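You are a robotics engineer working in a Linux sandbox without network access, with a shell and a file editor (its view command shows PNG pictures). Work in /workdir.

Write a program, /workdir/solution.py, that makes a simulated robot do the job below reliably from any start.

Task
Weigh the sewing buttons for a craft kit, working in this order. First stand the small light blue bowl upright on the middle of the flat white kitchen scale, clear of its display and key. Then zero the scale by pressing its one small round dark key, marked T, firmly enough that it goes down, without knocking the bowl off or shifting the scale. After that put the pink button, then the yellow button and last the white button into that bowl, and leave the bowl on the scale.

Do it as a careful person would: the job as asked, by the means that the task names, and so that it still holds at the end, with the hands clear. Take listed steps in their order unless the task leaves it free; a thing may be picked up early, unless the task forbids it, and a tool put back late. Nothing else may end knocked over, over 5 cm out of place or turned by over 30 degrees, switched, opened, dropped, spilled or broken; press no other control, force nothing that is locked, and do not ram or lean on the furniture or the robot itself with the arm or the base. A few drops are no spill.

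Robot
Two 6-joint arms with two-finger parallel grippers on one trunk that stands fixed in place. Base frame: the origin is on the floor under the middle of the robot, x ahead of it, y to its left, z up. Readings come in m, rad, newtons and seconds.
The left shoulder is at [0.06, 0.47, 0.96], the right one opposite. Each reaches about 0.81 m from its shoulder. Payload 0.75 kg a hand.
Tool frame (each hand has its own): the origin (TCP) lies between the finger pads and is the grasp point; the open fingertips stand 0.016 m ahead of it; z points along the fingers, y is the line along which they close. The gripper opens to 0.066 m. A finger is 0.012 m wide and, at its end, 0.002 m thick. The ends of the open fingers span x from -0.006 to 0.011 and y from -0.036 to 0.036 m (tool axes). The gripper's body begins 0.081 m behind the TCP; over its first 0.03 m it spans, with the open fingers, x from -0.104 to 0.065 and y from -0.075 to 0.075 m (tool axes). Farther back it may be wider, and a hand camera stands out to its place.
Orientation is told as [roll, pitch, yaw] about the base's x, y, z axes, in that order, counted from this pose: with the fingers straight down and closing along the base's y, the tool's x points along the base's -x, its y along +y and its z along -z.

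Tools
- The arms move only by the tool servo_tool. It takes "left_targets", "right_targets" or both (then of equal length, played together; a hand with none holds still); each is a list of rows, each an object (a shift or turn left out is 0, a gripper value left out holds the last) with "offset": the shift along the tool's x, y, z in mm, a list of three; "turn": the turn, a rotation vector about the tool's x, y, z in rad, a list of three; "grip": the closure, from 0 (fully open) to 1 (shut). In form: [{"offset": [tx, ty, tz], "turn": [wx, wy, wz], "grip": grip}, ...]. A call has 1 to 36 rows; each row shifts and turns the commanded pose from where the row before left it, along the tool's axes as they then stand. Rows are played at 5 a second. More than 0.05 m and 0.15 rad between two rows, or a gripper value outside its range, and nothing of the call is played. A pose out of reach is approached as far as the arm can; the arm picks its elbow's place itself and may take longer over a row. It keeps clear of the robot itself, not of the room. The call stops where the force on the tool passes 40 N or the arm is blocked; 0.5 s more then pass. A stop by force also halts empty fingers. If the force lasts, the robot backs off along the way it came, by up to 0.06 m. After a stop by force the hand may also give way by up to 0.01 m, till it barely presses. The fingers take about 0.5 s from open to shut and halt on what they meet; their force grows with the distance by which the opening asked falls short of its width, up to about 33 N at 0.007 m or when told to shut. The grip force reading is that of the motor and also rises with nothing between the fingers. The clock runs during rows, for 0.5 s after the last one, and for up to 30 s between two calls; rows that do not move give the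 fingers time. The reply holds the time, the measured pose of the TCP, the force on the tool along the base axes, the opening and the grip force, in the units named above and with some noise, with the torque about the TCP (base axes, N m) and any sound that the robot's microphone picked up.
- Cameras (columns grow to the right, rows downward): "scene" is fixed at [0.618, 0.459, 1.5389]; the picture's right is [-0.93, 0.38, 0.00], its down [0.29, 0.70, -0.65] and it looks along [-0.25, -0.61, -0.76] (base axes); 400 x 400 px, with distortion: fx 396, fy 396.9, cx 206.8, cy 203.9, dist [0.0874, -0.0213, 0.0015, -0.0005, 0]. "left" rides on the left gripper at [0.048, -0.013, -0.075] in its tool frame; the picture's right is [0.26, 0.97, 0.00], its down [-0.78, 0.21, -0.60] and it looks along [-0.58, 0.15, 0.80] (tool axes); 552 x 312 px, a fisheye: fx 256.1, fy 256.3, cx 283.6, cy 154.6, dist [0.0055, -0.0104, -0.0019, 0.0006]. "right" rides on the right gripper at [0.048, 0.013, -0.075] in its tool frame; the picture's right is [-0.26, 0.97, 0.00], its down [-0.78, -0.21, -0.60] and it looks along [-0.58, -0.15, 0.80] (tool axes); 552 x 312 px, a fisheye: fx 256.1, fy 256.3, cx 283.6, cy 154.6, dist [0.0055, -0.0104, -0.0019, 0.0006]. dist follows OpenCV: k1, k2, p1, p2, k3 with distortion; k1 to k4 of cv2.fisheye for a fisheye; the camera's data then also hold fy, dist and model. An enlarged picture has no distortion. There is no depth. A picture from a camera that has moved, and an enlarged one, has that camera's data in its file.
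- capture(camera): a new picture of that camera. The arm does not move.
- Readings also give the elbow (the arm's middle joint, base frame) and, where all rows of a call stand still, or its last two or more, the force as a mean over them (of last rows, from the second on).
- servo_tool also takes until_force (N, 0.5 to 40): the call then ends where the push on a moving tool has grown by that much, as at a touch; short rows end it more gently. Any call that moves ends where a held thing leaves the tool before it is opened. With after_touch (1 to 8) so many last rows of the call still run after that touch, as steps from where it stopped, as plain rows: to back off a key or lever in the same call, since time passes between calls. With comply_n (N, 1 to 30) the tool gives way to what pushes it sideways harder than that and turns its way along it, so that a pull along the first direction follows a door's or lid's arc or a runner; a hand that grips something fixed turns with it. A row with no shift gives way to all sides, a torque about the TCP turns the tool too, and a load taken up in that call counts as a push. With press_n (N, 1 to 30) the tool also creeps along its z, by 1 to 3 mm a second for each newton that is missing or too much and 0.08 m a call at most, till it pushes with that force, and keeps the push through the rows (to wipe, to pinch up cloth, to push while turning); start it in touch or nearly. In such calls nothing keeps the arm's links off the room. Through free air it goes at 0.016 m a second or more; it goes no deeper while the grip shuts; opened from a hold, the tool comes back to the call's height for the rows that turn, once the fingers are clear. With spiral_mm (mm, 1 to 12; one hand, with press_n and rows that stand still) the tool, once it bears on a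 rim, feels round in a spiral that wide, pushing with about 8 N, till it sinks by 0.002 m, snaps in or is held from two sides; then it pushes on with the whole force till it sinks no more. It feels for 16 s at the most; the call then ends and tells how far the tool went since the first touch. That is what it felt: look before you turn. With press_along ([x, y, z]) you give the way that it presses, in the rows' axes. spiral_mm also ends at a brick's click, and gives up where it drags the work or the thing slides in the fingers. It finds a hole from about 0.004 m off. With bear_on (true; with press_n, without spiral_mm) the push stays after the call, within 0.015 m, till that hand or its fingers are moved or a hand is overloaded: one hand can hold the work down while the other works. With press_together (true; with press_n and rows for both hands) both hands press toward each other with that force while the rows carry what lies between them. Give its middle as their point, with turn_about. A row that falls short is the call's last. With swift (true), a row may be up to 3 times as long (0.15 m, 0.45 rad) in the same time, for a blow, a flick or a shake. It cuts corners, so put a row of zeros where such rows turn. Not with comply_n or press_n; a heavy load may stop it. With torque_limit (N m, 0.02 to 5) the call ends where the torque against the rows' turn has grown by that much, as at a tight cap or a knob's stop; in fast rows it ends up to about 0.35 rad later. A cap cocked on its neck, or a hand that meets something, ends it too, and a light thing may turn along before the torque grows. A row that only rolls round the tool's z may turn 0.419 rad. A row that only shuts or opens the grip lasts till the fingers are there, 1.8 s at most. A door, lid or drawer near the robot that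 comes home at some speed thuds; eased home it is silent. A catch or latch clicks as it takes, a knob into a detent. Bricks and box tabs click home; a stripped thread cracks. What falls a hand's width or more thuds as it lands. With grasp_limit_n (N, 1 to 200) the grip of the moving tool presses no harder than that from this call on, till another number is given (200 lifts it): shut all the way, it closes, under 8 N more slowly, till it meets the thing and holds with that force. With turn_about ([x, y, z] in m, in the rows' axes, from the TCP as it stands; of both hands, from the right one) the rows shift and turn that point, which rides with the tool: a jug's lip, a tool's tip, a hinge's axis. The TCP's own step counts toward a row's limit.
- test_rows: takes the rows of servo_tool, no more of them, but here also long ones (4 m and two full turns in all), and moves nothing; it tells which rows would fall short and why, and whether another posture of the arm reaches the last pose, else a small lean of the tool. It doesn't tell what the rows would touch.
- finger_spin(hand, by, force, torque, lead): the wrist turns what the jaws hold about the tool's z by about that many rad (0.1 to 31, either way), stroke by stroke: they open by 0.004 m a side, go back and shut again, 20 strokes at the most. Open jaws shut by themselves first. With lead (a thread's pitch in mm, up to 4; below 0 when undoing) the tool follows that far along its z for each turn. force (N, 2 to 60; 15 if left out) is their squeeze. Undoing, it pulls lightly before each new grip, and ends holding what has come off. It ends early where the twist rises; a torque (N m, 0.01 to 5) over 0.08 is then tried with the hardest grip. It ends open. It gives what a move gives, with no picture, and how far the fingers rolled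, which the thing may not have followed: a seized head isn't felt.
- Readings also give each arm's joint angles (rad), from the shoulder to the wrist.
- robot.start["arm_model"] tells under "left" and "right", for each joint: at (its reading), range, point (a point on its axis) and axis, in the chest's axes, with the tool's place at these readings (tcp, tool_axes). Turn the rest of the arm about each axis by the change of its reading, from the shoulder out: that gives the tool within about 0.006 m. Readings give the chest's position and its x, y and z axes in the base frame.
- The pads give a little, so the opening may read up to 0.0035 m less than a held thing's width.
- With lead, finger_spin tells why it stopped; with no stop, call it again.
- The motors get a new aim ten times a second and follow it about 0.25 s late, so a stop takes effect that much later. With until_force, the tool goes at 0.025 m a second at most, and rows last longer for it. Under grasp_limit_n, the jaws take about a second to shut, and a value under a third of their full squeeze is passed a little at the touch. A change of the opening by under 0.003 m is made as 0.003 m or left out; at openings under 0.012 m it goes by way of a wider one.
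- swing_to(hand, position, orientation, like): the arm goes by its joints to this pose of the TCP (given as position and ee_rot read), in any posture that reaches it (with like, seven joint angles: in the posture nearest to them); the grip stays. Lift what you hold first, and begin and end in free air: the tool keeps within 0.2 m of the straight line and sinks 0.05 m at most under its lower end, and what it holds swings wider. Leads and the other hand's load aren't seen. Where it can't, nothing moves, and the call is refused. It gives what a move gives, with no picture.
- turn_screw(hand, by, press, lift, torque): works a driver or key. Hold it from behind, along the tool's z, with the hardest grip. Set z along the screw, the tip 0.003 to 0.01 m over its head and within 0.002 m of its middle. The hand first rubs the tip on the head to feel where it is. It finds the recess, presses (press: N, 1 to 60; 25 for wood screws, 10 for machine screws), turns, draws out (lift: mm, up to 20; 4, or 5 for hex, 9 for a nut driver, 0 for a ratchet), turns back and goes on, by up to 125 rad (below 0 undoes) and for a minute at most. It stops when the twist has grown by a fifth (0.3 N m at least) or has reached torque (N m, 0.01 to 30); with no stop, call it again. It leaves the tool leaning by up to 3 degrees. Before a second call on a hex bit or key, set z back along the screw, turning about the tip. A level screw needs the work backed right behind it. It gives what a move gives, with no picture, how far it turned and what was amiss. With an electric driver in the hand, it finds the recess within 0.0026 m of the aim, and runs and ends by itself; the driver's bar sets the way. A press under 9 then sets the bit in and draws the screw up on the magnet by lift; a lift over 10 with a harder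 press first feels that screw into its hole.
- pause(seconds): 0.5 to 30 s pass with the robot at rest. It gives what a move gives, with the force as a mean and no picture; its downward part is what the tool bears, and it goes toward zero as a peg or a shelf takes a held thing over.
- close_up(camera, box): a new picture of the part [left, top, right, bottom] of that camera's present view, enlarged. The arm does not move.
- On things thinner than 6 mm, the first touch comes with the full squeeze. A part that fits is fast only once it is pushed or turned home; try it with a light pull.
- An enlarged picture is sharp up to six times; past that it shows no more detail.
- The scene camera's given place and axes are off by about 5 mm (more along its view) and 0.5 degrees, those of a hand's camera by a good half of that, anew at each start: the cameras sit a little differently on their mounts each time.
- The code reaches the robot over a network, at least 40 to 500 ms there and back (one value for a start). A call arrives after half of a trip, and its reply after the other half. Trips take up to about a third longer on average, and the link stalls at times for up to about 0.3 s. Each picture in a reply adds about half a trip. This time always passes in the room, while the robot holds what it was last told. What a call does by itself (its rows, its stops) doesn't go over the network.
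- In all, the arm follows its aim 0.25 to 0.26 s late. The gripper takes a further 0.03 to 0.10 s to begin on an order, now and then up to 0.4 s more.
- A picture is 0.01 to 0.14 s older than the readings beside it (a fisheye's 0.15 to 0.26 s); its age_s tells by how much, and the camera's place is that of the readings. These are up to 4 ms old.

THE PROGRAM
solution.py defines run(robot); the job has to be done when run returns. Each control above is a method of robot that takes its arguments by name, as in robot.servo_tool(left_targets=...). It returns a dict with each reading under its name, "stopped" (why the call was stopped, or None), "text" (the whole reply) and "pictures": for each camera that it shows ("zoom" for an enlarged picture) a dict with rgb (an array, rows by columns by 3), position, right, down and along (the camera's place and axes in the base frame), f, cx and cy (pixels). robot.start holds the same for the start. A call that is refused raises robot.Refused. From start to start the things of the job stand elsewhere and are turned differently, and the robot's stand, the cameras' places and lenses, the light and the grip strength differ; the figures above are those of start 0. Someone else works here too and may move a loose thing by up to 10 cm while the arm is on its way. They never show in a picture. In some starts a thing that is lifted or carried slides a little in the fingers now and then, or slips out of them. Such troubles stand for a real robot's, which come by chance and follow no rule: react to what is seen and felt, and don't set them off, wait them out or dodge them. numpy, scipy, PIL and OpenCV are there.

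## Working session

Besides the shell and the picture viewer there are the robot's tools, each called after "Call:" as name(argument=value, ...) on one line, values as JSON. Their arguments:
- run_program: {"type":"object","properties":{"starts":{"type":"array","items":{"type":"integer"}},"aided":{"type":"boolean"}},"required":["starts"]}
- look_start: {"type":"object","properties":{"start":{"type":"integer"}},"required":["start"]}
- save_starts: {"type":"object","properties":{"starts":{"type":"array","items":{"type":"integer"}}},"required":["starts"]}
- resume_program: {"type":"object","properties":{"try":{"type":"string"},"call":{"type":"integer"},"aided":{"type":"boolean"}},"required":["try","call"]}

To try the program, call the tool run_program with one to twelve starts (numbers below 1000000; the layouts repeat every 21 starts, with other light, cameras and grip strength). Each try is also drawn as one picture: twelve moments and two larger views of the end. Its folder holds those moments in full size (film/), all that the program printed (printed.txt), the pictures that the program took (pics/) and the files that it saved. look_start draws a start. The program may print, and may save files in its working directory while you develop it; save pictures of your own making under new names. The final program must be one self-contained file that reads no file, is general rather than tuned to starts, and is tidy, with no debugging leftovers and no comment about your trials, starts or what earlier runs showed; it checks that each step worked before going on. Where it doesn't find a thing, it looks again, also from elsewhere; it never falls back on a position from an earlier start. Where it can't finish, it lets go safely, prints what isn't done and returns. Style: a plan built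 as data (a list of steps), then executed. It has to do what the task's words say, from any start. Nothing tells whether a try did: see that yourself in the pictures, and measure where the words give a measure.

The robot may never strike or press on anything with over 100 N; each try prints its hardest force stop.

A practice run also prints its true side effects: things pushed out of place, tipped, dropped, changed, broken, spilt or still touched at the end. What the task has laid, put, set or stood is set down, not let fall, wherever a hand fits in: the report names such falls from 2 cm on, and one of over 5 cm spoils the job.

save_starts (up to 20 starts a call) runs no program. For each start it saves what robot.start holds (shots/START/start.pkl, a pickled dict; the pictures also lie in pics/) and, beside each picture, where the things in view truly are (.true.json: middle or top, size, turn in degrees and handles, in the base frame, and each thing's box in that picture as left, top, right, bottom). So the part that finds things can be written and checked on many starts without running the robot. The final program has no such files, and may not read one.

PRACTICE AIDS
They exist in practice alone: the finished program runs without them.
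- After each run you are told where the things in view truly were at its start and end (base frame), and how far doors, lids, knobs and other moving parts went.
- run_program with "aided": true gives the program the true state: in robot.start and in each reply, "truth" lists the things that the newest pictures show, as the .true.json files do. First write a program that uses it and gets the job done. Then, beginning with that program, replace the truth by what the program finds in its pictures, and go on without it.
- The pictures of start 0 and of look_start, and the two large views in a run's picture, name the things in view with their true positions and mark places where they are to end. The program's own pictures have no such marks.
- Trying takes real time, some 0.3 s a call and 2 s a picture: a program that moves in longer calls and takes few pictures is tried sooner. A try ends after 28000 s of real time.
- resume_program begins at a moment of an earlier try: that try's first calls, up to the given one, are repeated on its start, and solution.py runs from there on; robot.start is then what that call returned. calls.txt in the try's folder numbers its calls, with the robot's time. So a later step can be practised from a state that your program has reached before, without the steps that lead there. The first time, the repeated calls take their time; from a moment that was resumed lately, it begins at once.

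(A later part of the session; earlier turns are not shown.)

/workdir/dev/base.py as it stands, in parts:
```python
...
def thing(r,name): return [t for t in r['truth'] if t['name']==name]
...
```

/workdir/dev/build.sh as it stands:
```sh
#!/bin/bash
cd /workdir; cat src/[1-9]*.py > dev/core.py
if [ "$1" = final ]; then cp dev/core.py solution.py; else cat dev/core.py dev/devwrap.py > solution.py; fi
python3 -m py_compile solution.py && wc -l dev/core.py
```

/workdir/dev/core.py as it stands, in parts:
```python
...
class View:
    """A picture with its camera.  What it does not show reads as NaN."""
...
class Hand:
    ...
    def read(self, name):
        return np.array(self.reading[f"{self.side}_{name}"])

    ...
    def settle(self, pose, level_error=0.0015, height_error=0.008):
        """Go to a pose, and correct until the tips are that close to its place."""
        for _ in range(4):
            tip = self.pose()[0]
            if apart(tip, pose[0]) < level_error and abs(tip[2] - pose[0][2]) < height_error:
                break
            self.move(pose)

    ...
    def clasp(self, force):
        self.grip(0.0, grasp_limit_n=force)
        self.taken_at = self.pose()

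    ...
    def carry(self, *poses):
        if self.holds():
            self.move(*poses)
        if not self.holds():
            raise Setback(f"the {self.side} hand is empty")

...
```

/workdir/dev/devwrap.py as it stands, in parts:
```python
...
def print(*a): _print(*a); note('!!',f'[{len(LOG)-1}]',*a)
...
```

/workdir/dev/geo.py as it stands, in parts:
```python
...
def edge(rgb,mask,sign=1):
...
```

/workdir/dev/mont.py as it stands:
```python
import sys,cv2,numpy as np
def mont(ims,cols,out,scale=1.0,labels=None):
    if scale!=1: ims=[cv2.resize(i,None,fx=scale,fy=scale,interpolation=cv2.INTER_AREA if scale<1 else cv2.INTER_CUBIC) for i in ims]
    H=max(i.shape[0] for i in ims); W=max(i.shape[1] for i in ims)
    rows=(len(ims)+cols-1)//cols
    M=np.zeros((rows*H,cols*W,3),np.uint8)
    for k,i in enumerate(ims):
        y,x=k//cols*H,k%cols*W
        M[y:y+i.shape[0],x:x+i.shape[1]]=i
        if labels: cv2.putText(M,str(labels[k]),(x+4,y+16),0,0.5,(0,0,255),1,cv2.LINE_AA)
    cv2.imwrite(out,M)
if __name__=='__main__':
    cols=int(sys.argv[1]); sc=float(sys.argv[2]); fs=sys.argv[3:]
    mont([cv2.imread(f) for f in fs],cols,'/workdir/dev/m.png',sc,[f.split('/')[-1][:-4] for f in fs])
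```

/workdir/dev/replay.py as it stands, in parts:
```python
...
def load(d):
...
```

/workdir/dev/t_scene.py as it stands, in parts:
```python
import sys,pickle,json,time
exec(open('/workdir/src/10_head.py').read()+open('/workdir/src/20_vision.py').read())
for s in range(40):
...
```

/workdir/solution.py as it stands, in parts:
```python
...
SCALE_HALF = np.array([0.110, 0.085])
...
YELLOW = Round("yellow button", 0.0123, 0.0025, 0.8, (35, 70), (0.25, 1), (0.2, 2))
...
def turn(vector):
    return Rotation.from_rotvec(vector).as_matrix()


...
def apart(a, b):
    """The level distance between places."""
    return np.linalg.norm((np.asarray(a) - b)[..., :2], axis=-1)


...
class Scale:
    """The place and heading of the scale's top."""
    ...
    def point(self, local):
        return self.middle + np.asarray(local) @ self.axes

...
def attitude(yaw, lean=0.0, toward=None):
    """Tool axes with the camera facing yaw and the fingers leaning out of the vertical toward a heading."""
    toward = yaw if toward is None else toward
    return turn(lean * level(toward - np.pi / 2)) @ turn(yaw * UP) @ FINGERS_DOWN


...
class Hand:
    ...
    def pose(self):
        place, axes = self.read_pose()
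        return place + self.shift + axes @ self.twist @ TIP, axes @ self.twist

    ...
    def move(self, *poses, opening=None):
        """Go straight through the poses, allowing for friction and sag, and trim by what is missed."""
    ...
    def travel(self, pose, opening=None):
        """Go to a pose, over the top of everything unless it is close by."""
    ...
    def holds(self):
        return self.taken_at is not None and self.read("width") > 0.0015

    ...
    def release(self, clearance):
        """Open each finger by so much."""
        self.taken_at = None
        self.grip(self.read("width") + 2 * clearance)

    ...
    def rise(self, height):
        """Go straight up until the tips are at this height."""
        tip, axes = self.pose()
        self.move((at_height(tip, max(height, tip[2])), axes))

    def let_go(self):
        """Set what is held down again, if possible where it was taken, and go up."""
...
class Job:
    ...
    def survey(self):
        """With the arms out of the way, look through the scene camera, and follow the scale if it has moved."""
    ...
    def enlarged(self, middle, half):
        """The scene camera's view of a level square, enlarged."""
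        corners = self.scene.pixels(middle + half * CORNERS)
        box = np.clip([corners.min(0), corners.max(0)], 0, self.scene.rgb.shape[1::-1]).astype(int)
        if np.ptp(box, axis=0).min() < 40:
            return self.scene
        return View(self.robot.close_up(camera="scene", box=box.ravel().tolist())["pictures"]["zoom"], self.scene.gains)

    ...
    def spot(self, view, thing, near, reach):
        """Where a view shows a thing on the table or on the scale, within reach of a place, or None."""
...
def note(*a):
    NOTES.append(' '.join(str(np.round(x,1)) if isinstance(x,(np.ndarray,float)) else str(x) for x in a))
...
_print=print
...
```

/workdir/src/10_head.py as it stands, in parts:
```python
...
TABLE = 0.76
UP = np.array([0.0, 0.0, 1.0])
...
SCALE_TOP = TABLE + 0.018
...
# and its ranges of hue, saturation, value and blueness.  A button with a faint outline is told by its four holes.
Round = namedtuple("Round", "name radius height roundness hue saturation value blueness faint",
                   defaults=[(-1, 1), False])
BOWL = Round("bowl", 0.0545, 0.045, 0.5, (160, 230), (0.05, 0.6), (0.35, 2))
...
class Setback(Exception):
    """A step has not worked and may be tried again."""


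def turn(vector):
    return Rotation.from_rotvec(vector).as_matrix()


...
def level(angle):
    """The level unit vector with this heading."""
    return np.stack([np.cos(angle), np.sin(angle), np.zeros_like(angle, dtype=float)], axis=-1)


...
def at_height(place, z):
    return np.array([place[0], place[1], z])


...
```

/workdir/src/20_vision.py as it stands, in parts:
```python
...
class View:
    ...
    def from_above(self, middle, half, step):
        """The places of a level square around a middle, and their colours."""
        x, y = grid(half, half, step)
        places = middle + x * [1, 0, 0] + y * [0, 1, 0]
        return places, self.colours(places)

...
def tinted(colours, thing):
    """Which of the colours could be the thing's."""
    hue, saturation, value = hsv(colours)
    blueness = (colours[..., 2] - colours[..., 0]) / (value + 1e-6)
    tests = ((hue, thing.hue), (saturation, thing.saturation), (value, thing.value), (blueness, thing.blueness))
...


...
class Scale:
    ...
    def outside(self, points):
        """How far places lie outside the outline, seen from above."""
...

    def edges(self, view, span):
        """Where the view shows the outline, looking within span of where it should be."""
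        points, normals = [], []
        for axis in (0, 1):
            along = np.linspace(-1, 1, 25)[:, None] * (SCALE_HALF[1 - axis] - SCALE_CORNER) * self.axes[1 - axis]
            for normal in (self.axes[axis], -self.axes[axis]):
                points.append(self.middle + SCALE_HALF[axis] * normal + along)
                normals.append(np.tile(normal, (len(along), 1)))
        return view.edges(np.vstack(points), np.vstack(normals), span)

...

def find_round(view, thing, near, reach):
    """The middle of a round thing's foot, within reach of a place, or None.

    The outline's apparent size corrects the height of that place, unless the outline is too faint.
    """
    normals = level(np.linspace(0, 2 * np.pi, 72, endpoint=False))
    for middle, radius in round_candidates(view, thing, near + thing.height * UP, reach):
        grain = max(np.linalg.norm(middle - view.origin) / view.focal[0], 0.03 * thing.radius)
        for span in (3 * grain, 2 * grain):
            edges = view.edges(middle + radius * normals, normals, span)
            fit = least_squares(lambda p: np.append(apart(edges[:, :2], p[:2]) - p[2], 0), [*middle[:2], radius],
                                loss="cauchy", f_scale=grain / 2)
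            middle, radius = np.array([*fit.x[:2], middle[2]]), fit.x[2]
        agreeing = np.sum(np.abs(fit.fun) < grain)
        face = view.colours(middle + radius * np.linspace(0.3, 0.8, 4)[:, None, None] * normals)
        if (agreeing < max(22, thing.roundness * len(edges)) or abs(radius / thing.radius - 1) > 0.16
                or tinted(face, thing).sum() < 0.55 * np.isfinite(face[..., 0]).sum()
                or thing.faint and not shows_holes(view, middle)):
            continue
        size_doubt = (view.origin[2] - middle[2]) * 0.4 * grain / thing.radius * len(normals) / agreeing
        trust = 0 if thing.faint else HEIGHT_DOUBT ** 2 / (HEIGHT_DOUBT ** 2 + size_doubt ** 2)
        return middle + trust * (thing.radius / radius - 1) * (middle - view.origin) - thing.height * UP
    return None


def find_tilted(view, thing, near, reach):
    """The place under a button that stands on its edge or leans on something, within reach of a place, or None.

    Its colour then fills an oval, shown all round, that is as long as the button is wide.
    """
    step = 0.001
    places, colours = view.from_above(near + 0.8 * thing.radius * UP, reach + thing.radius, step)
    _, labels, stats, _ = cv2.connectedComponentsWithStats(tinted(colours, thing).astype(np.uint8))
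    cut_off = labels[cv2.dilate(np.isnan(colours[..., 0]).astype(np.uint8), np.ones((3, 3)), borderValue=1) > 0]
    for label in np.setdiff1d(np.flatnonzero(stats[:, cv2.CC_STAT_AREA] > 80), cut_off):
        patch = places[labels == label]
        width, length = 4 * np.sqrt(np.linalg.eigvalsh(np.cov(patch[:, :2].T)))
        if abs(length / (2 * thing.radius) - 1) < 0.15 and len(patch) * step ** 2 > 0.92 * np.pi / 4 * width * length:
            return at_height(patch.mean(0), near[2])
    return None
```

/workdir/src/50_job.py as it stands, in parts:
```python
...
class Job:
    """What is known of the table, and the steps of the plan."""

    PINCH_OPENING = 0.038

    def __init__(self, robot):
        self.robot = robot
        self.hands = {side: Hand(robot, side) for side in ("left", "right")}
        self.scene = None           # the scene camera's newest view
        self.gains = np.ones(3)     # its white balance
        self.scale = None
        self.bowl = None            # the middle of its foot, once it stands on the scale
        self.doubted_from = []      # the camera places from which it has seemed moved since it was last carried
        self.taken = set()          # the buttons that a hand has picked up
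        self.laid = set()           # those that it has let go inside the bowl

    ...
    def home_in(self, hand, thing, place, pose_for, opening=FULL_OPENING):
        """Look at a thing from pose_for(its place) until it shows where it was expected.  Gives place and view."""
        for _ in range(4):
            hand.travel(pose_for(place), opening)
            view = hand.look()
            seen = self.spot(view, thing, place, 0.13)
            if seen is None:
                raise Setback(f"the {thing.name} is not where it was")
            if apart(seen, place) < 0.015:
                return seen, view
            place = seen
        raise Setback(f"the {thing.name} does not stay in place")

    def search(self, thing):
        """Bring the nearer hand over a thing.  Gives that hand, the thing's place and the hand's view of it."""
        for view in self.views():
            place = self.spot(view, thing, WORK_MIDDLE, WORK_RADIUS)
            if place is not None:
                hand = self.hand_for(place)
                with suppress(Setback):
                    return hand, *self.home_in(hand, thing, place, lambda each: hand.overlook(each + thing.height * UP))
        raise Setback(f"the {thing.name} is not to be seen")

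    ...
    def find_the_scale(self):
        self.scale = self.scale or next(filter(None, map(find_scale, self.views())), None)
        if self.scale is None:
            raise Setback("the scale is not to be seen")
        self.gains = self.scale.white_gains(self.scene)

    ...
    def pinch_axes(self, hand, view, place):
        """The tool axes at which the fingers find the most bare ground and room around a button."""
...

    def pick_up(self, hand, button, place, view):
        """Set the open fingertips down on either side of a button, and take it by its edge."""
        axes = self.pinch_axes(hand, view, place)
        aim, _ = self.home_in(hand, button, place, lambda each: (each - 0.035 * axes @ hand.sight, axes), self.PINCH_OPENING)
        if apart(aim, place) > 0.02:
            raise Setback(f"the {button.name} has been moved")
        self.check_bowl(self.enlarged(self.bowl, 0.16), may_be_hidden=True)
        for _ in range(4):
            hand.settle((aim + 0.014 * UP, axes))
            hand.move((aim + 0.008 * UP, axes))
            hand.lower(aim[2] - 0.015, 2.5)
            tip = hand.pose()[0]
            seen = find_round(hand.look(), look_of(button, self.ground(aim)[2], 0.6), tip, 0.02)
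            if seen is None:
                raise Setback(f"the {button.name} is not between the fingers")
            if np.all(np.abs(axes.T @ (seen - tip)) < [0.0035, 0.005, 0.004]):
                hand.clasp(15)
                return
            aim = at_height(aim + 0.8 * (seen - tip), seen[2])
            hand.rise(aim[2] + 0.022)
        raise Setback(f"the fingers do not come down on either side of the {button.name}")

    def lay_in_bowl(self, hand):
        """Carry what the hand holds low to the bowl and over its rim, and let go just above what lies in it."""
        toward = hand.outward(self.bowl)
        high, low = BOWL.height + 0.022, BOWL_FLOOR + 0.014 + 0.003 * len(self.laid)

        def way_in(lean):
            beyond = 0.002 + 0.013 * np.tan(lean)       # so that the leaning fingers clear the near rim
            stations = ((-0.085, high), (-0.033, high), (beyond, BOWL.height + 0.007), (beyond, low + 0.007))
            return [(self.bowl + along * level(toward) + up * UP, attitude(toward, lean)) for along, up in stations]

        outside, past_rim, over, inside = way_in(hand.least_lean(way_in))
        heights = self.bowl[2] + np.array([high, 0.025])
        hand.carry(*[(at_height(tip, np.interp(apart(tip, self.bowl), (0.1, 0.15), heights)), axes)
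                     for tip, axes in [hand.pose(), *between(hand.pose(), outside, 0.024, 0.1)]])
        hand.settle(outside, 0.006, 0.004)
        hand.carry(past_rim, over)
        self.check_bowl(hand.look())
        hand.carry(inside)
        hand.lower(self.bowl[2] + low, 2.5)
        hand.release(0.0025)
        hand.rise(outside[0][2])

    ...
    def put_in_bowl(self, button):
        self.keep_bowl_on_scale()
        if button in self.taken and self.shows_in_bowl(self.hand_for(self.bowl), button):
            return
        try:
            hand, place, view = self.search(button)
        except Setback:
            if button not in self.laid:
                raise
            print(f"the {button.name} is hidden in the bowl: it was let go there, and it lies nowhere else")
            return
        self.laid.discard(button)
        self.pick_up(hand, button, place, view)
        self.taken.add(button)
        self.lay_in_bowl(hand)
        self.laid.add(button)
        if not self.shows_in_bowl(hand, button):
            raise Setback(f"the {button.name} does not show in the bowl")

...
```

View /workdir/dev/m.png

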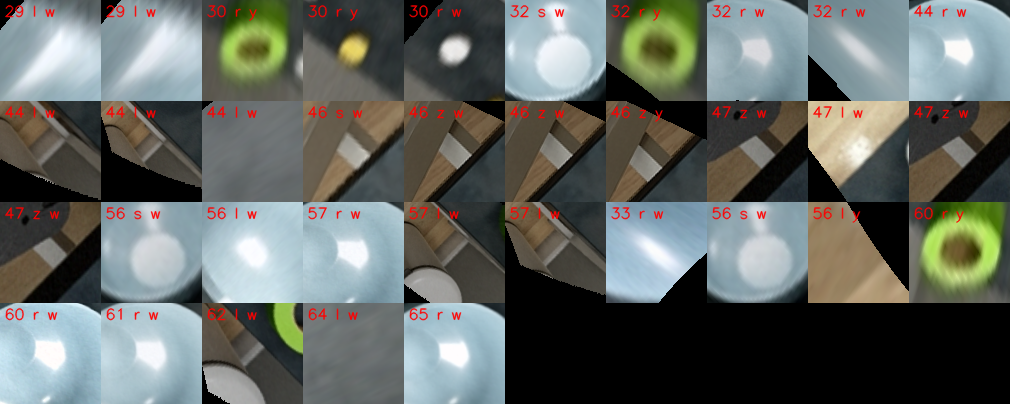

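```bash
cd /workdir && python3 - <<'E'
def sub(p,old,new):
    s=open(p).read(); assert s.count(old)==1,(p,old,s.count(old)); open(p,'w').write(s.replace(old,new))
p='src/10_head.py'
sub(p,'''Round = namedtuple("Round", "name radius height roundness hue saturation value blueness faint",
                   defaults=[(-1, 1), False])''','''Round = namedtuple("Round", "name radius height roundness hue saturation value blueness faint tilted",
                   defaults=[(-1, 1), False, False])''')
sub(p,'''    """A step has not worked and may be tried again."""
''','''    """A step has not worked and may be tried again."""


class Unseen(Setback):
    """A thing has been looked for everywhere, in vain."""
''')
p='src/20_vision.py'
s=open(p).read(); i=s.index('def find_tilted'); s=s[:i]
new='''def find_tilted(view, thing, near, reach):
    """The place under a button that stands on its edge or leans on something, within reach of a place, or None.

    Its colour then fills a bright oval, shown all round, that is about as long as the button is wide.
    """
    step = 0.001
    places, colours = view.from_above(near + 0.8 * thing.radius * UP, reach + thing.radius, step)
    _, labels, stats, _ = cv2.connectedComponentsWithStats(tinted(colours, thing).astype(np.uint8))
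    cut_off = labels[cv2.dilate(np.isnan(colours[..., 0]).astype(np.uint8), np.ones((3, 3)), borderValue=1) > 0]
    for label in np.setdiff1d(np.flatnonzero(stats[:, cv2.CC_STAT_AREA] > 80), cut_off):
        patch, value = places[labels == label], colours[labels == label].max(1)
        width, length = 2 * np.sqrt(np.linalg.eigvalsh(np.cov(patch[:, :2].T)))
        if (0.95 < length / thing.radius < 1.35 and len(patch) * step ** 2 > 0.95 * np.pi * width * length
                and np.percentile(value, 75) > 0.55):
            return at_height(patch.mean(0), near[2])
    return None


def find_round('''
s=s.replace('def find_round(',new)
open(p,'w').write(s)
sub(p,'''    normals = level(np.linspace(0, 2 * np.pi, 72, endpoint=False))
    for middle''','''    if thing.tilted:
        return find_tilted(view, thing, near, reach)
    normals = level(np.linspace(0, 2 * np.pi, 72, endpoint=False))
    for middle''')
sub(p,'''    def edges(self, view, span):
''','''    def kept_off(self, place, gap):
        """The place, moved outward if it is below the top and closer than gap to the side."""
        outward = (self.outside(place + 0.001 * np.eye(3)) - self.outside(place)) / 0.001
        return place + outward * max(gap - self.outside(place), 0) * (place[2] < (TABLE + SCALE_TOP) / 2)

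    def edges(self, view, span):
''')
p='src/50_job.py'
sub(p,'''    PINCH_OPENING = 0.038
''','''    PINCH_OPENING = 0.038
    PINCH_ROOM = 0.009          # between the scale's side and the middle of the fingertips
''')
sub(p,'''# those that it has let go inside the bowl''','''# those that it has carried over the bowl's rim''')
sub(p,'''raise Setback(f"the {thing.name} is not to be seen")''','''raise Unseen(f"the {thing.name} is not to be seen")''')
sub(p,'''            raise Setback("the scale is not to be seen")''','''            raise Unseen("the scale is not to be seen")''')
sub(p,'''    def pick_up(self, hand, button, place, view):
        """Set the open fingertips down on either side of a button, and take it by its edge."""
        axes = self.pinch_axes(hand, view, place)
''','''    def pick_up(self, button):
        """Set the open fingertips down on either side of a button, and take it by its edge.  Gives the hand."""
        hand, place, view = self.search(button)
        axes = self.pinch_axes(hand, view, self.scale.kept_off(place, self.PINCH_ROOM))
''')
sub(p,'''        for _ in range(4):
            hand.settle((aim + 0.014 * UP, axes))
''','''        for _ in range(4):
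            aim = self.scale.kept_off(aim, self.PINCH_ROOM)
            hand.settle((aim + 0.014 * UP, axes))
''')
sub(p,'''            if np.all(np.abs(axes.T @ (seen - tip)) < [0.0035, 0.005, 0.004]):
                hand.clasp(15)
                return
''','''            seen = self.scale.kept_off(seen, self.PINCH_ROOM)
            if np.all(np.abs(axes.T @ (seen - tip)) < [0.0035, 0.005, 0.004]):
                hand.clasp(15)
                return hand
''')
sub(p,'''    def lay_in_bowl(self, hand):
        """Carry what the hand holds low to the bowl and over its rim, and let go just above what lies in it."""
''','''    def lay_in_bowl(self, hand, button):
        """Carry a button low to the bowl and over its rim, and let go just above what lies in it."""
''')
sub(p,'''        hand.carry(past_rim, over)
''','''        self.laid.add(button)
        hand.carry(past_rim, over)
''')
sub(p,'''        try:
            hand, place, view = self.search(button)
        except Setback:
            if button not in self.laid:
                raise
            print(f"the {button.name} is hidden in the bowl: it was let go there, and it lies nowhere else")
            return
        self.laid.discard(button)
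        self.pick_up(hand, button, place, view)
        self.taken.add(button)
        self.lay_in_bowl(hand)
        self.laid.add(button)
''','''        try:
            hand = self.pick_up(button)
        except Unseen:
            if button in self.laid:
                print(f"the {button.name} is taken to be in the bowl: it left the hand there, and shows nowhere else")
                return
            if button not in self.taken:
                raise
            hand = self.pick_up(button._replace(tilted=True))
        self.taken.add(button)
        self.laid.discard(button)
        self.lay_in_bowl(hand, button)
''')
E
dev/build.sh; python3 - <<'E'
import pickle
LOG,KEEP=pickle.load(open('/workdir/runs/020_start47/log.pkl','rb'))
print(list(LOG[0][2].keys()))
print([k for k in KEEP if k[0]=='scale'])
E
grep calib runs/020_start47/notes.txt
```

```text
1085 dev/core.py
['stopped', 'text', 'time_s', 'left_position', 'left_ee_rot', 'left_force', 'left_torque', 'left_width', 'left_gripper_force', 'left_joint angles', 'left_elbow', 'right_position', 'right_ee_rot', 'right_force', 'right_torque', 'right_width', 'right_gripper_force', 'right_joint angles', 'right_elbow', 'chest position', 'chest axes', 'truth', 'pictures', 'arm_model']
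[('scale', array([0.52943716, 0.02294387, 0.778     ]), np.float64(0.7838398981101083)), ('scale', array([0.52943716, 0.02294387, 0.778     ]), np.float64(0.7838398981101083))]
calib left [ 3.1  1.2 -3.4] [13.6  6.2  3.3] [ 1.1  0.7 -1.6]
calib right [-0.2  0.8 -1.4] [15.3  0.9  1.5] [-0.  -2.   0.5]
```

```bash
cd /workdir && python3 - <<'E'
def sub(p,old,new):
    s=open(p).read(); assert s.count(old)==1,(p,old,s.count(old)); open(p,'w').write(s.replace(old,new))
p='src/50_job.py'
sub(p,'''        self.taken.add(button)
        self.laid.discard(button)
''','''        self.taken.add(button)
''')
sub(p,'''        hand, place, view = self.search(button)
        axes =''','''        hand, place, view = self.search(button)
        self.laid.discard(button)
        axes =''')
E
dev/build.sh
cat > dev/mkresume.py <<'E'
import pickle,sys,re,numpy as np
d,step,taken,laid=sys.argv[1:5]
LOG,KEEP=pickle.load(open(d+'/log.pkl','rb'))
sc=[k for k in KEEP if k[0]=='scale'][-1]
cal={l.split()[1]:[float(x) for x in re.findall(r'-?\d+\.\d*',l)] for l in open(d+'/notes.txt') if l.startswith('calib')}
bowl=[k for k in KEEP if k[0]=='inbowl'][0][5]
gains={}
for k in KEEP:
    if k[0]=='inbowl':
        j=k[1]
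        while not LOG[j][2].get('pictures'): j-=1
        gains[list(LOG[j][2]['pictures'])[0]]=np.array(k[4]).tolist()
print(f'''
_init=Job.__init__
def _resumed(self,robot):
    robot.start=dict(robot.start,arm_model={LOG[0][2]['arm_model']!r})
    _init(self,robot)
    self.scale=Scale({sc[1][0]},{sc[1][1]},{sc[2]}); self.bowl=np.array({bowl.tolist()})
    for s,v in {cal!r}.items():
        h=self.hands[s]; v=np.array(v); h.twist,h.shift,h.mount=turn(np.radians(v[:3])),v[3:6]/1000,v[6:9]/1000
        h.gains=np.array({gains!r}.get(s,[1,1,1]))
    self.taken={{{taken}}}; self.laid=set([{laid}])
Job.__init__=_resumed
PLAN=[PLAN[0],*PLAN[{step}:]]
''')
E
python3 dev/mkresume.py runs/020_start47 6 PINK,YELLOW PINK >> solution.py && python3 -m py_compile solution.py
```

```text
1085 dev/core.py
```

Call:
resume_program(try="020_start47", call=121, aided=true)

```text
start 47: the program ran to its end; ended at 1778 s after 741 calls; force stops 0; side effects: button on the floor; button was dropped, not set down; button was let fall 91 cm into its place; picture: runs/023_start47/film.png
truly, at the start (base frame, m): small bowl middle [0.672, -0.228, 0.783], turned -96.0 degrees; kitchen scale pan top [0.529, 0.034, 0.778], turned -45.0 degrees; kitchen scale tare button middle [0.494, -0.078, 0.779], slid to -0.0 (shut 0.0, open 0.002); button middle [0.456, 0.23, 0.762], turned -123.0 degrees; button middle [0.374, 0.134, 0.762], turned -92.0 degrees; button middle [0.315, 0.088, 0.762], turned -40.0 degrees; kitchen scale middle [0.516, 0.021, 0.769], turned -45.0 degrees
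truly, at the end (base frame, m): small bowl middle [0.538, 0.033, 0.801], turned -72.0 degrees; kitchen scale pan top [0.529, 0.034, 0.778], turned -45.0 degrees; kitchen scale tare button middle [0.494, -0.078, 0.779], slid to -0.0 (shut 0.0, open 0.002); button middle [0.546, 0.034, 0.787], turned -139.0 degrees; button middle [0.346, 0.509, 0.002], turned -40.0 degrees; button middle [0.315, 0.088, 0.762], turned -40.0 degrees; light green florist tape middle [0.53, 0.318, 0.766], turned -45.0 degrees; gift note middle [0.622, 0.41, 0.761], its own corners [[0.61, 0.359, 0.76], [0.674, 0.422, 0.76], [0.635, 0.461, 0.76], [0.571, 0.398, 0.76]], 100% lying open; florist wire middle [0.612, 0.322, 0.761]; florist wire middle [0.626, 0.307, 0.761]; florist wire middle [0.641, 0.292, 0.761]
truly, parts that move: kitchen scale tare button slides from 0 (shut) to 2 (open) mm: -0 at the start, -0 to -0 on the way, -0 at the end
put the yellow button into the bowl: the yellow button is not to be seen
put the yellow button into the bowl: the yellow button is not to be seen
put the yellow button into the bowl: the yellow button is not to be seen
put the yellow button into the bowl: the yellow button is not to be seen
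put the yellow button into the bowl: the yellow button is not to be seen
put the yellow button into the bowl: the yellow button is not to be seen
put the yellow button into the bowl: the yellow button is not to be seen
put the yellow button into the bowl: the yellow button is not to be seen
not done: put the yellow button into the bowl; put the white button into the bowl; leave the bowl on the scale
```

```bash
cd /workdir && grep -v -e '-> None' runs/023_start47/notes.txt | cut -c1-200 | sed -n '1,75p'
```

```text
  [1] mv l [360.1 520.  980. ] err [ 0.2  0.6 17. ] [ 0.1 -1.  -0.2] F -9.9 w 23.6
  [2] mv r [ 360.1 -520.   980. ] err [-0.6 -0.5  7.5] [ 0.1  0.3 -0.3] F 7.1 w 66.0
== [3] find the scale
== [4] put the yellow button into the bowl
  [5] find bowl near [542.2  35.7 778. ] 50.0 -> [ 9.9 -0.2  0.9]
  [6] mv l [504.3  62.1 884.5] err [1.8 3.4 1.4] [ 1.9  0.1 -0.1] F -4.3 w 66.0
  [7] find bowl near [552.2  35.7 778. ] 130.0 -> [-0.9 -2.   0.9]
  [8] mv l [360.1 520.  980. ] err [ 0.5 -0.5  6.6] [-0.9 -0.9 -0. ] F -2.5 w 66.0
  [15] mv l [452.9 105.  870. ] err [-0.3  3.7 -3.1] [1.  0.5 0.1] F -2.1 w 66.0
  [17] mv l [360.1 520.  980. ] err [-1.5 -5.   4.1] [-1.3 -0.8 -0.3] F -7.1 w 66.0
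  [18] mv r [537.5 -50.5 868. ] err [ 1.1 -4.9  1.1] [-1.6  0.4 -0.1] F -2.5 w 66.0
  [20] mv r [449.9 -41.1 868.6] err [ 0.8  0.1 -2.6] [-0.6 -0.2  0.1] F -1.7 w 66.0
  [22] mv r [ 360.1 -520.   980. ] err [-2.3  4.   4.5] [ 1.5 -0.6  0.2] F -9.3 w 66.0
  [23] mv l [546.8 110.7 868. ] err [ 3.1  4.2 -0.3] [1.4 1.  0.2] F -3.2 w 66.0
  [25] mv l [297.3 129.  962.4] err [-0.8 -2.  -3. ] [-0.3 -1.   0.1] F 0.3 w 66.0
  [26] find yellow button near [520.   0. 760.] 420.0 -> [-260.2   15.3   -0.1]
  [27] mv l [233.5  45.3 868. ] err [ 0.8  4.6 -9.3] [ 0.7 -0.1 -0.1] F 0.8 w 66.0
  [29] mv l [439.2 113.9 962.4] err [-1.6 -3.   3.4] [-0.3  0.5  0. ] F -7.4 w 66.0
  [30] find yellow button near [520.   0. 778.] 420.0 -> [-125.3  -45.4   -0.3]
  [31] mv l [548.8 126.2 938.4] err [-0.1 -1.8  5.6] [ 0.1  0.5 -0. ] F -5.5 w 66.0
  [33] mv l [286.  285.  962.4] err [ 0.3 -0.9 -0.5] [-0.9 -0.9 -0. ] F 0.3 w 66.0
  [35] mv l [433.  270.7 962.4] err [-2.3 -1.   0.2] [ 0.3  1.  -0.2] F -5.6 w 66.0
  [37] mv l [575.7 264.5 959.4] err [0.9 1.  4.4] [-0.2  0.3  0. ] F -8.4 w 66.0
  [39] mv l [360.1 520.  980. ] err [-1.7 -1.7  0.9] [-0.8 -0.9 -0.1] F 3.2 w 66.0
  [40] mv r [ 297.3 -129.   962.4] err [ 3.2 -0.6 -3.8] [-1.6 -0.4 -0.2] F -4.7 w 66.0
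  [42] mv r [ 439.2 -113.9  962.4] err [-0.3 -0.5  1.6] [-0.   0.8 -0.2] F -6.4 w 66.0
  [44] mv r [ 551.4 -124.5  940.6] err [ 0.4 -1.3  2.7] [ 0.1  0.3 -0.1] F -4.4 w 66.0
  [46] mv r [ 286.  -285.   962.4] err [-0.4  2.9  2.3] [ 0.8 -0.9 -0.1] F 0.1 w 66.0
  [48] mv r [ 433.  -270.7  962.4] err [-1.3 -1.2 -2.6] [-0.5  0.5  0.3] F -4.6 w 66.0
  [50] mv r [ 575.7 -264.5  959.4] err [-0.3 -1.   1.4] [0.3 0.4 0. ] F -7.6 w 66.0
  [52] mv r [ 360.1 -520.   980. ] err [-2.7  2.7  2.6] [ 0.6 -0.8  0.2] F 2.2 w 66.0
  [59] mv l [452.9 105.  870. ] err [ 1.8  4.4 -4.9] [1.1 0.2 0.4] F -2.0 w 66.0
  [61] mv l [360.1 520.  980. ] err [-1.7 -2.6  1.9] [-1.2 -0.5 -0.2] F -10.1 w 66.0
  [62] mv r [537.5 -50.5 868. ] err [ 2.6 -4.2 -3.3] [-0.9  0.4 -0. ] F -2.3 w 66.0
  [64] mv r [449.9 -41.1 868.6] err [ 2.3  0.6 -2.3] [-0.3 -0.1 -0.2] F -2.0 w 66.0
  [66] mv r [ 360.1 -520.   980. ] err [-3.   3.7  3.7] [ 1.4 -0.6  0.2] F -9.4 w 66.0
  [67] mv l [546.8 110.7 868. ] err [ 2.5  2.9 -0.3] [1.2 1.  0.1] F -1.5 w 66.0
  [69] mv l [297.3 129.  962.4] err [-0.1 -1.  -5. ] [-0.  -1.1  0.3] F 0.3 w 66.0
  [71] mv l [439.2 113.9 962.4] err [-3.   0.2  0.9] [ 0.7  0.6 -0.3] F -7.4 w 66.0
  [73] mv l [548.8 126.2 938.4] err [ 1.3 -0.6  3.9] [-0.   0.4  0.1] F -5.2 w 66.0
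  [75] mv l [286.  285.  962.4] err [-0.3 -0.9 -2.2] [-1.  -1.1  0.1] F 0.6 w 66.0
  [77] mv l [433.  270.7 962.4] err [-0.1  0.4 -2. ] [0.3 1.  0.1] F -5.5 w 66.0
  [79] mv l [575.7 264.5 959.4] err [ 0.6 -0.2  6.6] [ 0.2  0.6 -0.3] F -8.6 w 66.0
  [81] mv l [360.1 520.  980. ] err [ 0.8 -2.4  1.8] [-1.  -1.2 -0. ] F 2.1 w 66.0
  [82] mv r [ 297.3 -129.   962.4] err [ 2.2 -1.  -4.3] [-1.2 -0.1  0.1] F -4.7 w 66.0
  [84] mv r [ 439.2 -113.9  962.4] err [ 1.1  0.1 -0.2] [-0.2  0.6 -0.1] F -6.6 w 66.0
  [86] mv r [ 551.4 -124.5  940.6] err [-0.5 -1.6  2.3] [-0.1  0.3  0.1] F -4.4 w 66.0
  [88] mv r [ 286.  -285.   962.4] err [0.2 2.7 1.3] [ 1.  -1.1 -0.2] F 0.3 w 66.0
  [90] mv r [ 433.  -270.7  962.4] err [-1.8 -1.8 -1.7] [-0.4  0.7 -0.1] F -4.8 w 66.0
  [92] mv r [ 575.7 -264.5  959.4] err [1.6 0.  2.7] [-0.2  0.8  0.3] F -7.5 w 66.0
!! [93] put the yellow button into the bowl: the yellow button is not to be seen
  [94] mv r [ 577.3 -264.5  962. ] err [0.1 0.  0.6] [0. 0. 0.] F -8.8 w 66.0
  [95] mv r [ 360.1 -520.   980. ] err [-2.9  3.   2.1] [ 1.3 -1.1 -0.2] F 1.2 w 66.0
== [96] put the yellow button into the bowl
  [97] find bowl near [542.2  35.7 778. ] 50.0 -> [ 9.9 -0.2  0.9]
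  [98] mv l [503.4  60.2 884.5] err [ 0.7  3.6 -5.3] [1.3 0.7 0.3] F -3.5 w 66.0
  [99] find bowl near [551.3  33.7 778. ] 130.0 -> [-0.5  0.   1. ]
  [100] mv l [360.1 520.  980. ] err [-1.4 -2.2  3.6] [-1.1 -0.6 -0.3] F -7.6 w 66.0
  [107] mv l [452.9 105.  870. ] err [ 2.5  3.8 -4.7] [1.1 0.4 0.2] F -2.5 w 66.0
  [109] mv l [360.1 520.  980. ] err [-1.8 -4.2  4.7] [-1.3 -0.4  0.1] F -10.1 w 66.0
  [110] mv r [537.5 -50.5 868. ] err [ 0.4 -6.1 -3.5] [-1.4  0.6 -0.1] F -1.9 w 66.0
  [112] mv r [449.9 -41.1 868.6] err [ 1.8  0.1 -1.6] [-0.3 -0.4 -0.1] F -7.9 w 66.0
  [114] mv r [ 360.1 -520.   980. ] err [-1.9  4.6  2.5] [ 1.6 -0.5  0.4] F -9.3 w 66.0
  [115] mv l [546.8 110.7 868. ] err [ 2.2  4.9 -1.4] [1.4 0.8 0.1] F -3.1 w 66.0
  [117] mv l [297.3 129.  962.4] err [-0.1 -1.3 -3.8] [-0.2 -1.1 -0.3] F 0.4 w 66.0
  [119] mv l [439.2 113.9 962.4] err [-1.9 -0.7 -1. ] [ 0.5  0.9 -0.1] F -7.4 w 66.0
  [121] mv l [548.8 126.2 938.4] err [ 1.2 -2.1  3.2] [0.  0.1 0.1] F -5.2 w 66.0
  [123] mv l [286.  285.  962.4] err [ 2.  -0.6  0.8] [-1.1 -1.3  0.1] F 0.7 w 66.0
  [125] mv l [433.  270.7 962.4] err [-2.8  0.3 -0.8] [ 0.1  1.1 -0.3] F -5.4 w 66.0
  [127] mv l [575.7 264.5 959.4] err [1.2 0.4 3.3] [0.3 0.6 0. ] F -8.5 w 66.0
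  [129] mv l [360.1 520.  980. ] err [-1.4 -1.6  1.5] [-1.  -1.1  0.2] F 1.5 w 66.0
  [130] mv r [ 297.3 -129.   962.4] err [ 1.1 -0.3 -5.2] [-1.3 -0.1 -0.1] F -4.6 w 66.0
  [131] find yellow button near [520.   0. 778.] 420.0 -> [ -85.  -119.6   -0.5]
  [132] mv r [ 439.2 -113.9  962.4] err [ 1.7 -0.8  0.6] [-0.2  0.7 -0.1] F -6.6 w 66.0
  [134] mv r [ 551.4 -124.5  940.6] err [-0.9 -0.9  1.1] [-0.1  0.3 -0. ] F -4.6 w 66.0
```

```bash
cd /workdir && cat >> solution.py <<'E'
ATTEMPTS=3
_init2=Job.__init__
def _checked(self,robot):
    assert robot.start['left_width']<0.02, 'still holding'
    _init2(self,robot)
Job.__init__=_checked
E
python3 -m py_compile solution.py; python3 - <<'E'
import pickle
LOG,KEEP=pickle.load(open('/workdir/runs/020_start47/log.pkl','rb'))
print(LOG[118][2]['left_width'], LOG[118][2]['stopped'])
LOG,KEEP=pickle.load(open('/workdir/runs/023_start47/log.pkl','rb'))
print(LOG[0][2]['left_width'], LOG[0][2]['stopped'], LOG[0][2]['time_s'])
E
```

```text
0.0 stopped in row 11 (left hand): the held thing left the tool; the commanded pose is now the measured one
0.0236 None 196.1
```

Call:
resume_program(try="020_start47", call=118, aided=true)

```text
start 47: the program ran to its end; ended at 189 s after 0 calls; force stops 0; side effects: button is still touched; picture: runs/024_start47/film.png
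truly, at the start (base frame, m): small bowl middle [0.672, -0.228, 0.783], turned -96.0 degrees; kitchen scale pan top [0.529, 0.034, 0.778], turned -45.0 degrees; kitchen scale tare button middle [0.494, -0.078, 0.779], slid to -0.0 (shut 0.0, open 0.002); button middle [0.456, 0.23, 0.762], turned -123.0 degrees; button middle [0.374, 0.134, 0.762], turned -92.0 degrees; button middle [0.315, 0.088, 0.762], turned -40.0 degrees; kitchen scale middle [0.516, 0.021, 0.769], turned -45.0 degrees
truly, at the end (base frame, m): small bowl middle [0.538, 0.033, 0.801], turned -72.0 degrees; kitchen scale pan top [0.529, 0.034, 0.778], turned -45.0 degrees; kitchen scale tare button middle [0.494, -0.078, 0.779], slid to -0.0 (shut 0.0, open 0.002); button middle [0.546, 0.034, 0.787], turned -139.0 degrees; button middle [0.473, 0.092, 0.843], turned -90.0 degrees; button middle [0.315, 0.088, 0.762], turned -40.0 degrees; kitchen scale middle [0.516, 0.021, 0.769], turned -45.0 degrees; crepe leaf middle [0.654, 0.23, 0.762], its own corners [[0.63, 0.192, 0.763], [0.686, 0.24, 0.764], [0.667, 0.261, 0.763], [0.614, 0.21, 0.763]], 100% lying open; light green florist tape middle [0.53, 0.318, 0.766], turned -45.0 degrees; crepe leaf middle [0.689, 0.194, 0.762], its own corners [[0.669, 0.154, 0.763], [0.721, 0.207, 0.764], [0.7, 0.227, 0.763], [0.651, 0.171, 0.763]], 100% lying open; crepe petal middle [0.718, 0.12, 0.761], its own corners [[0.709, 0.093, 0.762], [0.742, 0.117, 0.762], [0.72, 0.144, 0.762], [0.69, 0.117, 0.761]], 100% lying open; florist wire middle [0.641, 0.292, 0.761]; florist wire middle [0.626, 0.307, 0.761]; florist wire middle [0.612, 0.322, 0.761]; crepe petal middle [0.737, 0.047, 0.761], its own corners [[0.745, 0.02, 0.762], [0.759, 0.057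, 0.762], [0.725, 0.068, 0.762], [0.715, 0.029, 0.762]], 100% lying open; crepe petal middle [0.803, 0.014, 0.762], its own corners [[0.803, -0.014, 0.762], [0.827, 0.018, 0.761], [0.798, 0.038, 0.761], [0.777, 0.003, 0.762]], 100% lying open
truly, parts that move: kitchen scale tare button slides from 0 (shut) to 2 (open) mm: -0 at the start, -0 to -0 on the way, -0 at the end
Traceback (most recent call last):
  File "solution.py", line 1144, in run
    try: _run(Proxy(robot))
         ~~~~^^^^^^^^^^^^^^
  File "solution.py", line 1079, in run
    job = Job(robot)
  File "solution.py", line 1163, in _checked
    assert robot.start['left_width']<0.02, 'still holding'
           ^^^^^^^^^^^^^^^^^^^^^^^^^^^^^^
AssertionError: still holding
```

```bash
cd /workdir && cat > dev/tiltloop.py <<'E'

def _truth(job):
    r=job.robot.capture(camera='scene')
    return [(np.round(np.array(t['centre'])*1000).tolist(),t['tilt']) for t in r['truth'] if t['name']=='button' and t['centre'][0]>0.33 and apart(np.array(t['centre']),np.array([0.538,0.033,0]))>0.04]
def _practise(job):
    hand=job.hands['left']; hand.taken_at=hand.pose(); sc=job.scale
    for d,h,x in CASES:
        p=sc.point((x,SCALE_HALF[1]+d))
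        axes=attitude(sc.yaw-np.pi/2, np.radians(8))
        hand.travel((p+0.02*UP,axes)); hand.settle((p+0.02*UP,axes))
        hand.move((p+(h+0.004)*UP,axes)); hand.settle((p+h*UP,axes),0.001,0.001)
        hand.release(0.004); hand.rise(hand.TRAVEL_HEIGHT); job.survey()
        _print('case',d,h,x,'truth',_truth(job)); note('CASE',d*1000,h*1000)
        for attempt in range(3):
            try:
                flat=job.spot(job.enlarged(p,0.1),YELLOW,p,0.1) is not None
                hand=job.pick_up(YELLOW if flat else YELLOW._replace(tilted=True))
                w=float(hand.read('width')); hand.rise(SCALE_TOP+0.02)
                _print('   flat' if flat else '   tilted','width',w,'after lift',float(hand.read('width')))
                if hand.holds(): break
                raise Setback('empty')
            except Setback as s:
                _print('   setback',s); hand.let_go(); job.survey(); _print('   truth',_truth(job))
        else: return
        if w<0.02: break
    job.lay_in_bowl(hand,YELLOW)
_init3=Job.__init__
def _holding(self,robot):
    _init3(self,robot); self.hands['left'].parked=True
Job.__init__=_holding
PLAN=[PLAN[0],('practise',_practise)]; ATTEMPTS=1
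E
dev/build.sh; (python3 dev/mkresume.py runs/020_start47 6 PINK,YELLOW PINK; echo "CASES=[(0.003,0.003,-0.04),(0.006,0.003,-0.02),(0.001,0.02,-0.03),(0.004,0.035,-0.05),(0.008,0.03,0.0),(0.002,0.005,0.02)]"; cat dev/tiltloop.py) >> solution.py; python3 -m py_compile solution.py
```

```text
1085 dev/core.py
```

Call:
resume_program(try="020_start47", call=118, aided=true)

```text
start 47: the program ran to its end; ended at 286 s after 55 calls; force stops 0; side effects: none; picture: runs/025_start47/film.png
truly, at the start (base frame, m): small bowl middle [0.672, -0.228, 0.783], turned -96.0 degrees; kitchen scale pan top [0.529, 0.034, 0.778], turned -45.0 degrees; kitchen scale tare button middle [0.494, -0.078, 0.779], slid to -0.0 (shut 0.0, open 0.002); button middle [0.456, 0.23, 0.762], turned -123.0 degrees; button middle [0.374, 0.134, 0.762], turned -92.0 degrees; button middle [0.315, 0.088, 0.762], turned -40.0 degrees; kitchen scale middle [0.516, 0.021, 0.769], turned -45.0 degrees
truly, at the end (base frame, m): small bowl middle [0.538, 0.033, 0.801], turned -72.0 degrees; kitchen scale pan top [0.529, 0.034, 0.778], turned -45.0 degrees; kitchen scale tare button middle [0.494, -0.078, 0.779], slid to -0.0 (shut 0.0, open 0.002); button middle [0.546, 0.034, 0.787], turned -139.0 degrees; button middle [0.427, 0.058, 0.772], turned -116.0 degrees; button middle [0.315, 0.088, 0.762], turned -40.0 degrees; light green florist tape middle [0.53, 0.318, 0.766], turned -45.0 degrees; gift note middle [0.622, 0.41, 0.761], its own corners [[0.61, 0.359, 0.76], [0.674, 0.422, 0.76], [0.635, 0.461, 0.76], [0.571, 0.398, 0.76]], 100% lying open; florist wire middle [0.612, 0.322, 0.761]; florist wire middle [0.626, 0.307, 0.761]; florist wire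 middle [0.641, 0.292, 0.761]
truly, parts that move: kitchen scale tare button slides from 0 (shut) to 2 (open) mm: -0 at the start, -0 to -0 on the way, -0 at the end
case 0.003 0.003 -0.04 truth [([427.0, 58.0, 772.0], 72)]
   setback the yellow button is not where it was
   truth [([427.0, 58.0, 772.0], 72)]
   setback the yellow button is not where it was
   truth [([427.0, 58.0, 772.0], 72)]
   setback the yellow button is not where it was
   truth [([427.0, 58.0, 772.0], 72)]
done
```

```bash
cd /workdir && sed -n '/CASE/,$p' runs/025_start47/notes.txt | cut -c1-170 | head -24; cat > dev/t_edge2.py <<'E'
import sys; sys.path.insert(0,'/workdir/dev')
from core import *
from mont import mont
import pickle
LOG,KEEP=pickle.load(open(sys.argv[1]+'/log.pkl','rb'))
ims=[];lab=[]
for c in map(int,sys.argv[2:]):
    k=[k for k in KEEP if k[0]=='find' and k[1]==c][0]
    v=View(list(LOG[c][2]['pictures'].values())[0]); v.origin,v.axes=k[2],k[3]
    im=v.from_above(at_height(k[5],0.77),0.04,0.0003)[1]
    ims.append((np.clip(np.nan_to_num(im),0,1)*255).astype(np.uint8)[...,::-1].copy()); lab.append(str(c))
    ims.append(cv2.resize(list(LOG[c][2]['pictures'].values())[0]['rgb'][...,::-1].copy(),None,fx=0.8,fy=0.8)); lab.append('')
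mont(ims,2,'/workdir/dev/m.png',1,lab)
E
```

```text
CASE 3.0 3.0
  [17] find yellow button near [439.  57. 778.] 100.0 -> None
  [17] find yellow button near [439.  57. 760.] 100.0 -> None
  [17] find yellow button near [520.   0. 760.] 420.0 -> [-78.1  75.7   0. ]
  [18] mv l [406.8  94.6 868. ] err [2.9 2.7 4.2] [0.9 0.2 0.1] F -2.2 w 65.6
  [19] find yellow button near [441.9  75.7 760. ] 130.0 -> None
  [19] find yellow button near [441.9  75.7 778. ] 130.0 -> None
  [20] mv l [360.1 520.  980. ] err [-4.1 -3.5 -2.6] [-1.4 -0.4  0.1] F -10.5 w 65.6
  [21] find yellow button near [520.   0. 760.] 420.0 -> [-78.   70.9   0. ]
  [22] mv l [407.  90. 868.] err [1.1 1.7 1.3] [ 1.4  0.4 -0.1] F -2.0 w 65.6
  [23] find yellow button near [442.   70.9 760. ] 130.0 -> [ -0.6 -11.6   0. ]
  [24] mv l [423.6  72.3 787.3] err [1.6 2.7 1.9] [0.2 0.1 0. ] F 3.6 w 37.7
  [25] find yellow button near [441.4  59.3 760. ] 130.0 -> None
  [25] find yellow button near [441.4  59.3 778. ] 130.0 -> None
  [26] mv l [425.2  75.  868. ] err [ 1.5 -0.1  1.3] [-0.1  0.1  0.1] F -9.1 w 37.7
  [27] mv l [360.1 520.  980. ] err [-2.7 -3.4 -4.6] [-1.3 -0.5 -0.3] F -8.7 w 37.7
  [30] find yellow button near [439.  57. 778.] 100.0 -> None
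  [30] find yellow button near [439.  57. 760.] 100.0 -> None
  [30] find yellow button near [520.   0. 760.] 420.0 -> [-78.9  74.9   0. ]
  [31] mv l [406.1  93.9 868. ] err [2.5 2.  2.8] [1.  0.2 0.2] F -1.9 w 65.8
  [32] find yellow button near [441.1  74.9 760. ] 130.0 -> None
  [32] find yellow button near [441.1  74.9 778. ] 130.0 -> None
  [33] mv l [360.1 520.  980. ] err [-2.9 -2.8 -3.9] [-1.2 -0.2  0.1] F -10.7 w 65.8
  [34] find yellow button near [520.   0. 760.] 420.0 -> [-78.1  70.6   0. ]
```

```bash
cd /workdir && python3 dev/t_edge2.py runs/025_start47 19 23 25
```

```text
(no output)
```

View /workdir/dev/m.png

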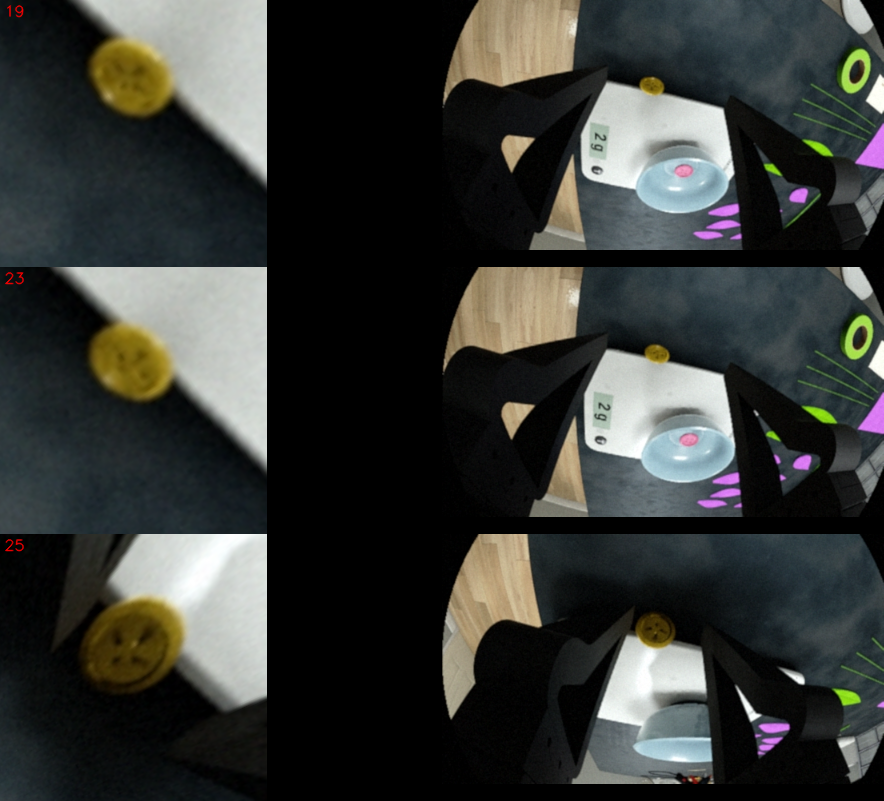

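```bash
cd /workdir && python3 - <<'E'
def sub(p,old,new):
    s=open(p).read(); assert s.count(old)==1,(p,old,s.count(old)); open(p,'w').write(s.replace(old,new))
p='src/20_vision.py'
sub(p,'''    Its colour then fills a bright oval, shown all round, that is about as long as the button is wide.''',
'''    Its colour then fills an oval that, square to the line of sight, is about as long as the button is wide.''')
sub(p,'''        patch, value = places[labels == label], colours[labels == label].max(1)
        width, length = 2 * np.sqrt(np.linalg.eigvalsh(np.cov(patch[:, :2].T)))
        if (0.95 < length / thing.radius < 1.35 and len(patch) * step ** 2 > 0.95 * np.pi * width * length
                and np.percentile(value, 75) > 0.55):
            return at_height(patch.mean(0), near[2])
''','''        patch = places[labels == label]
        sight = (view.origin - patch.mean(0)) / np.linalg.norm(view.origin - patch.mean(0))
        width, length = 2 * np.sqrt(np.linalg.eigvalsh(np.cov(np.cross(patch, sight).T))[1:])
        if 0.9 < length / thing.radius < 1.25 and len(patch) * step ** 2 * sight[2] > 0.95 * np.pi * width * length:
            return at_height(patch.mean(0), near[2])
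''')
E
dev/build.sh; (python3 dev/mkresume.py runs/020_start47 6 PINK,YELLOW PINK; echo "CASES=[(0.003,0.003,-0.04),(0.006,0.003,-0.02),(0.001,0.02,-0.03),(0.004,0.035,-0.05),(0.008,0.03,0.0),(0.002,0.005,0.02)]"; cat dev/tiltloop.py) >> solution.py; python3 -m py_compile solution.py
```

```text
1085 dev/core.py
```

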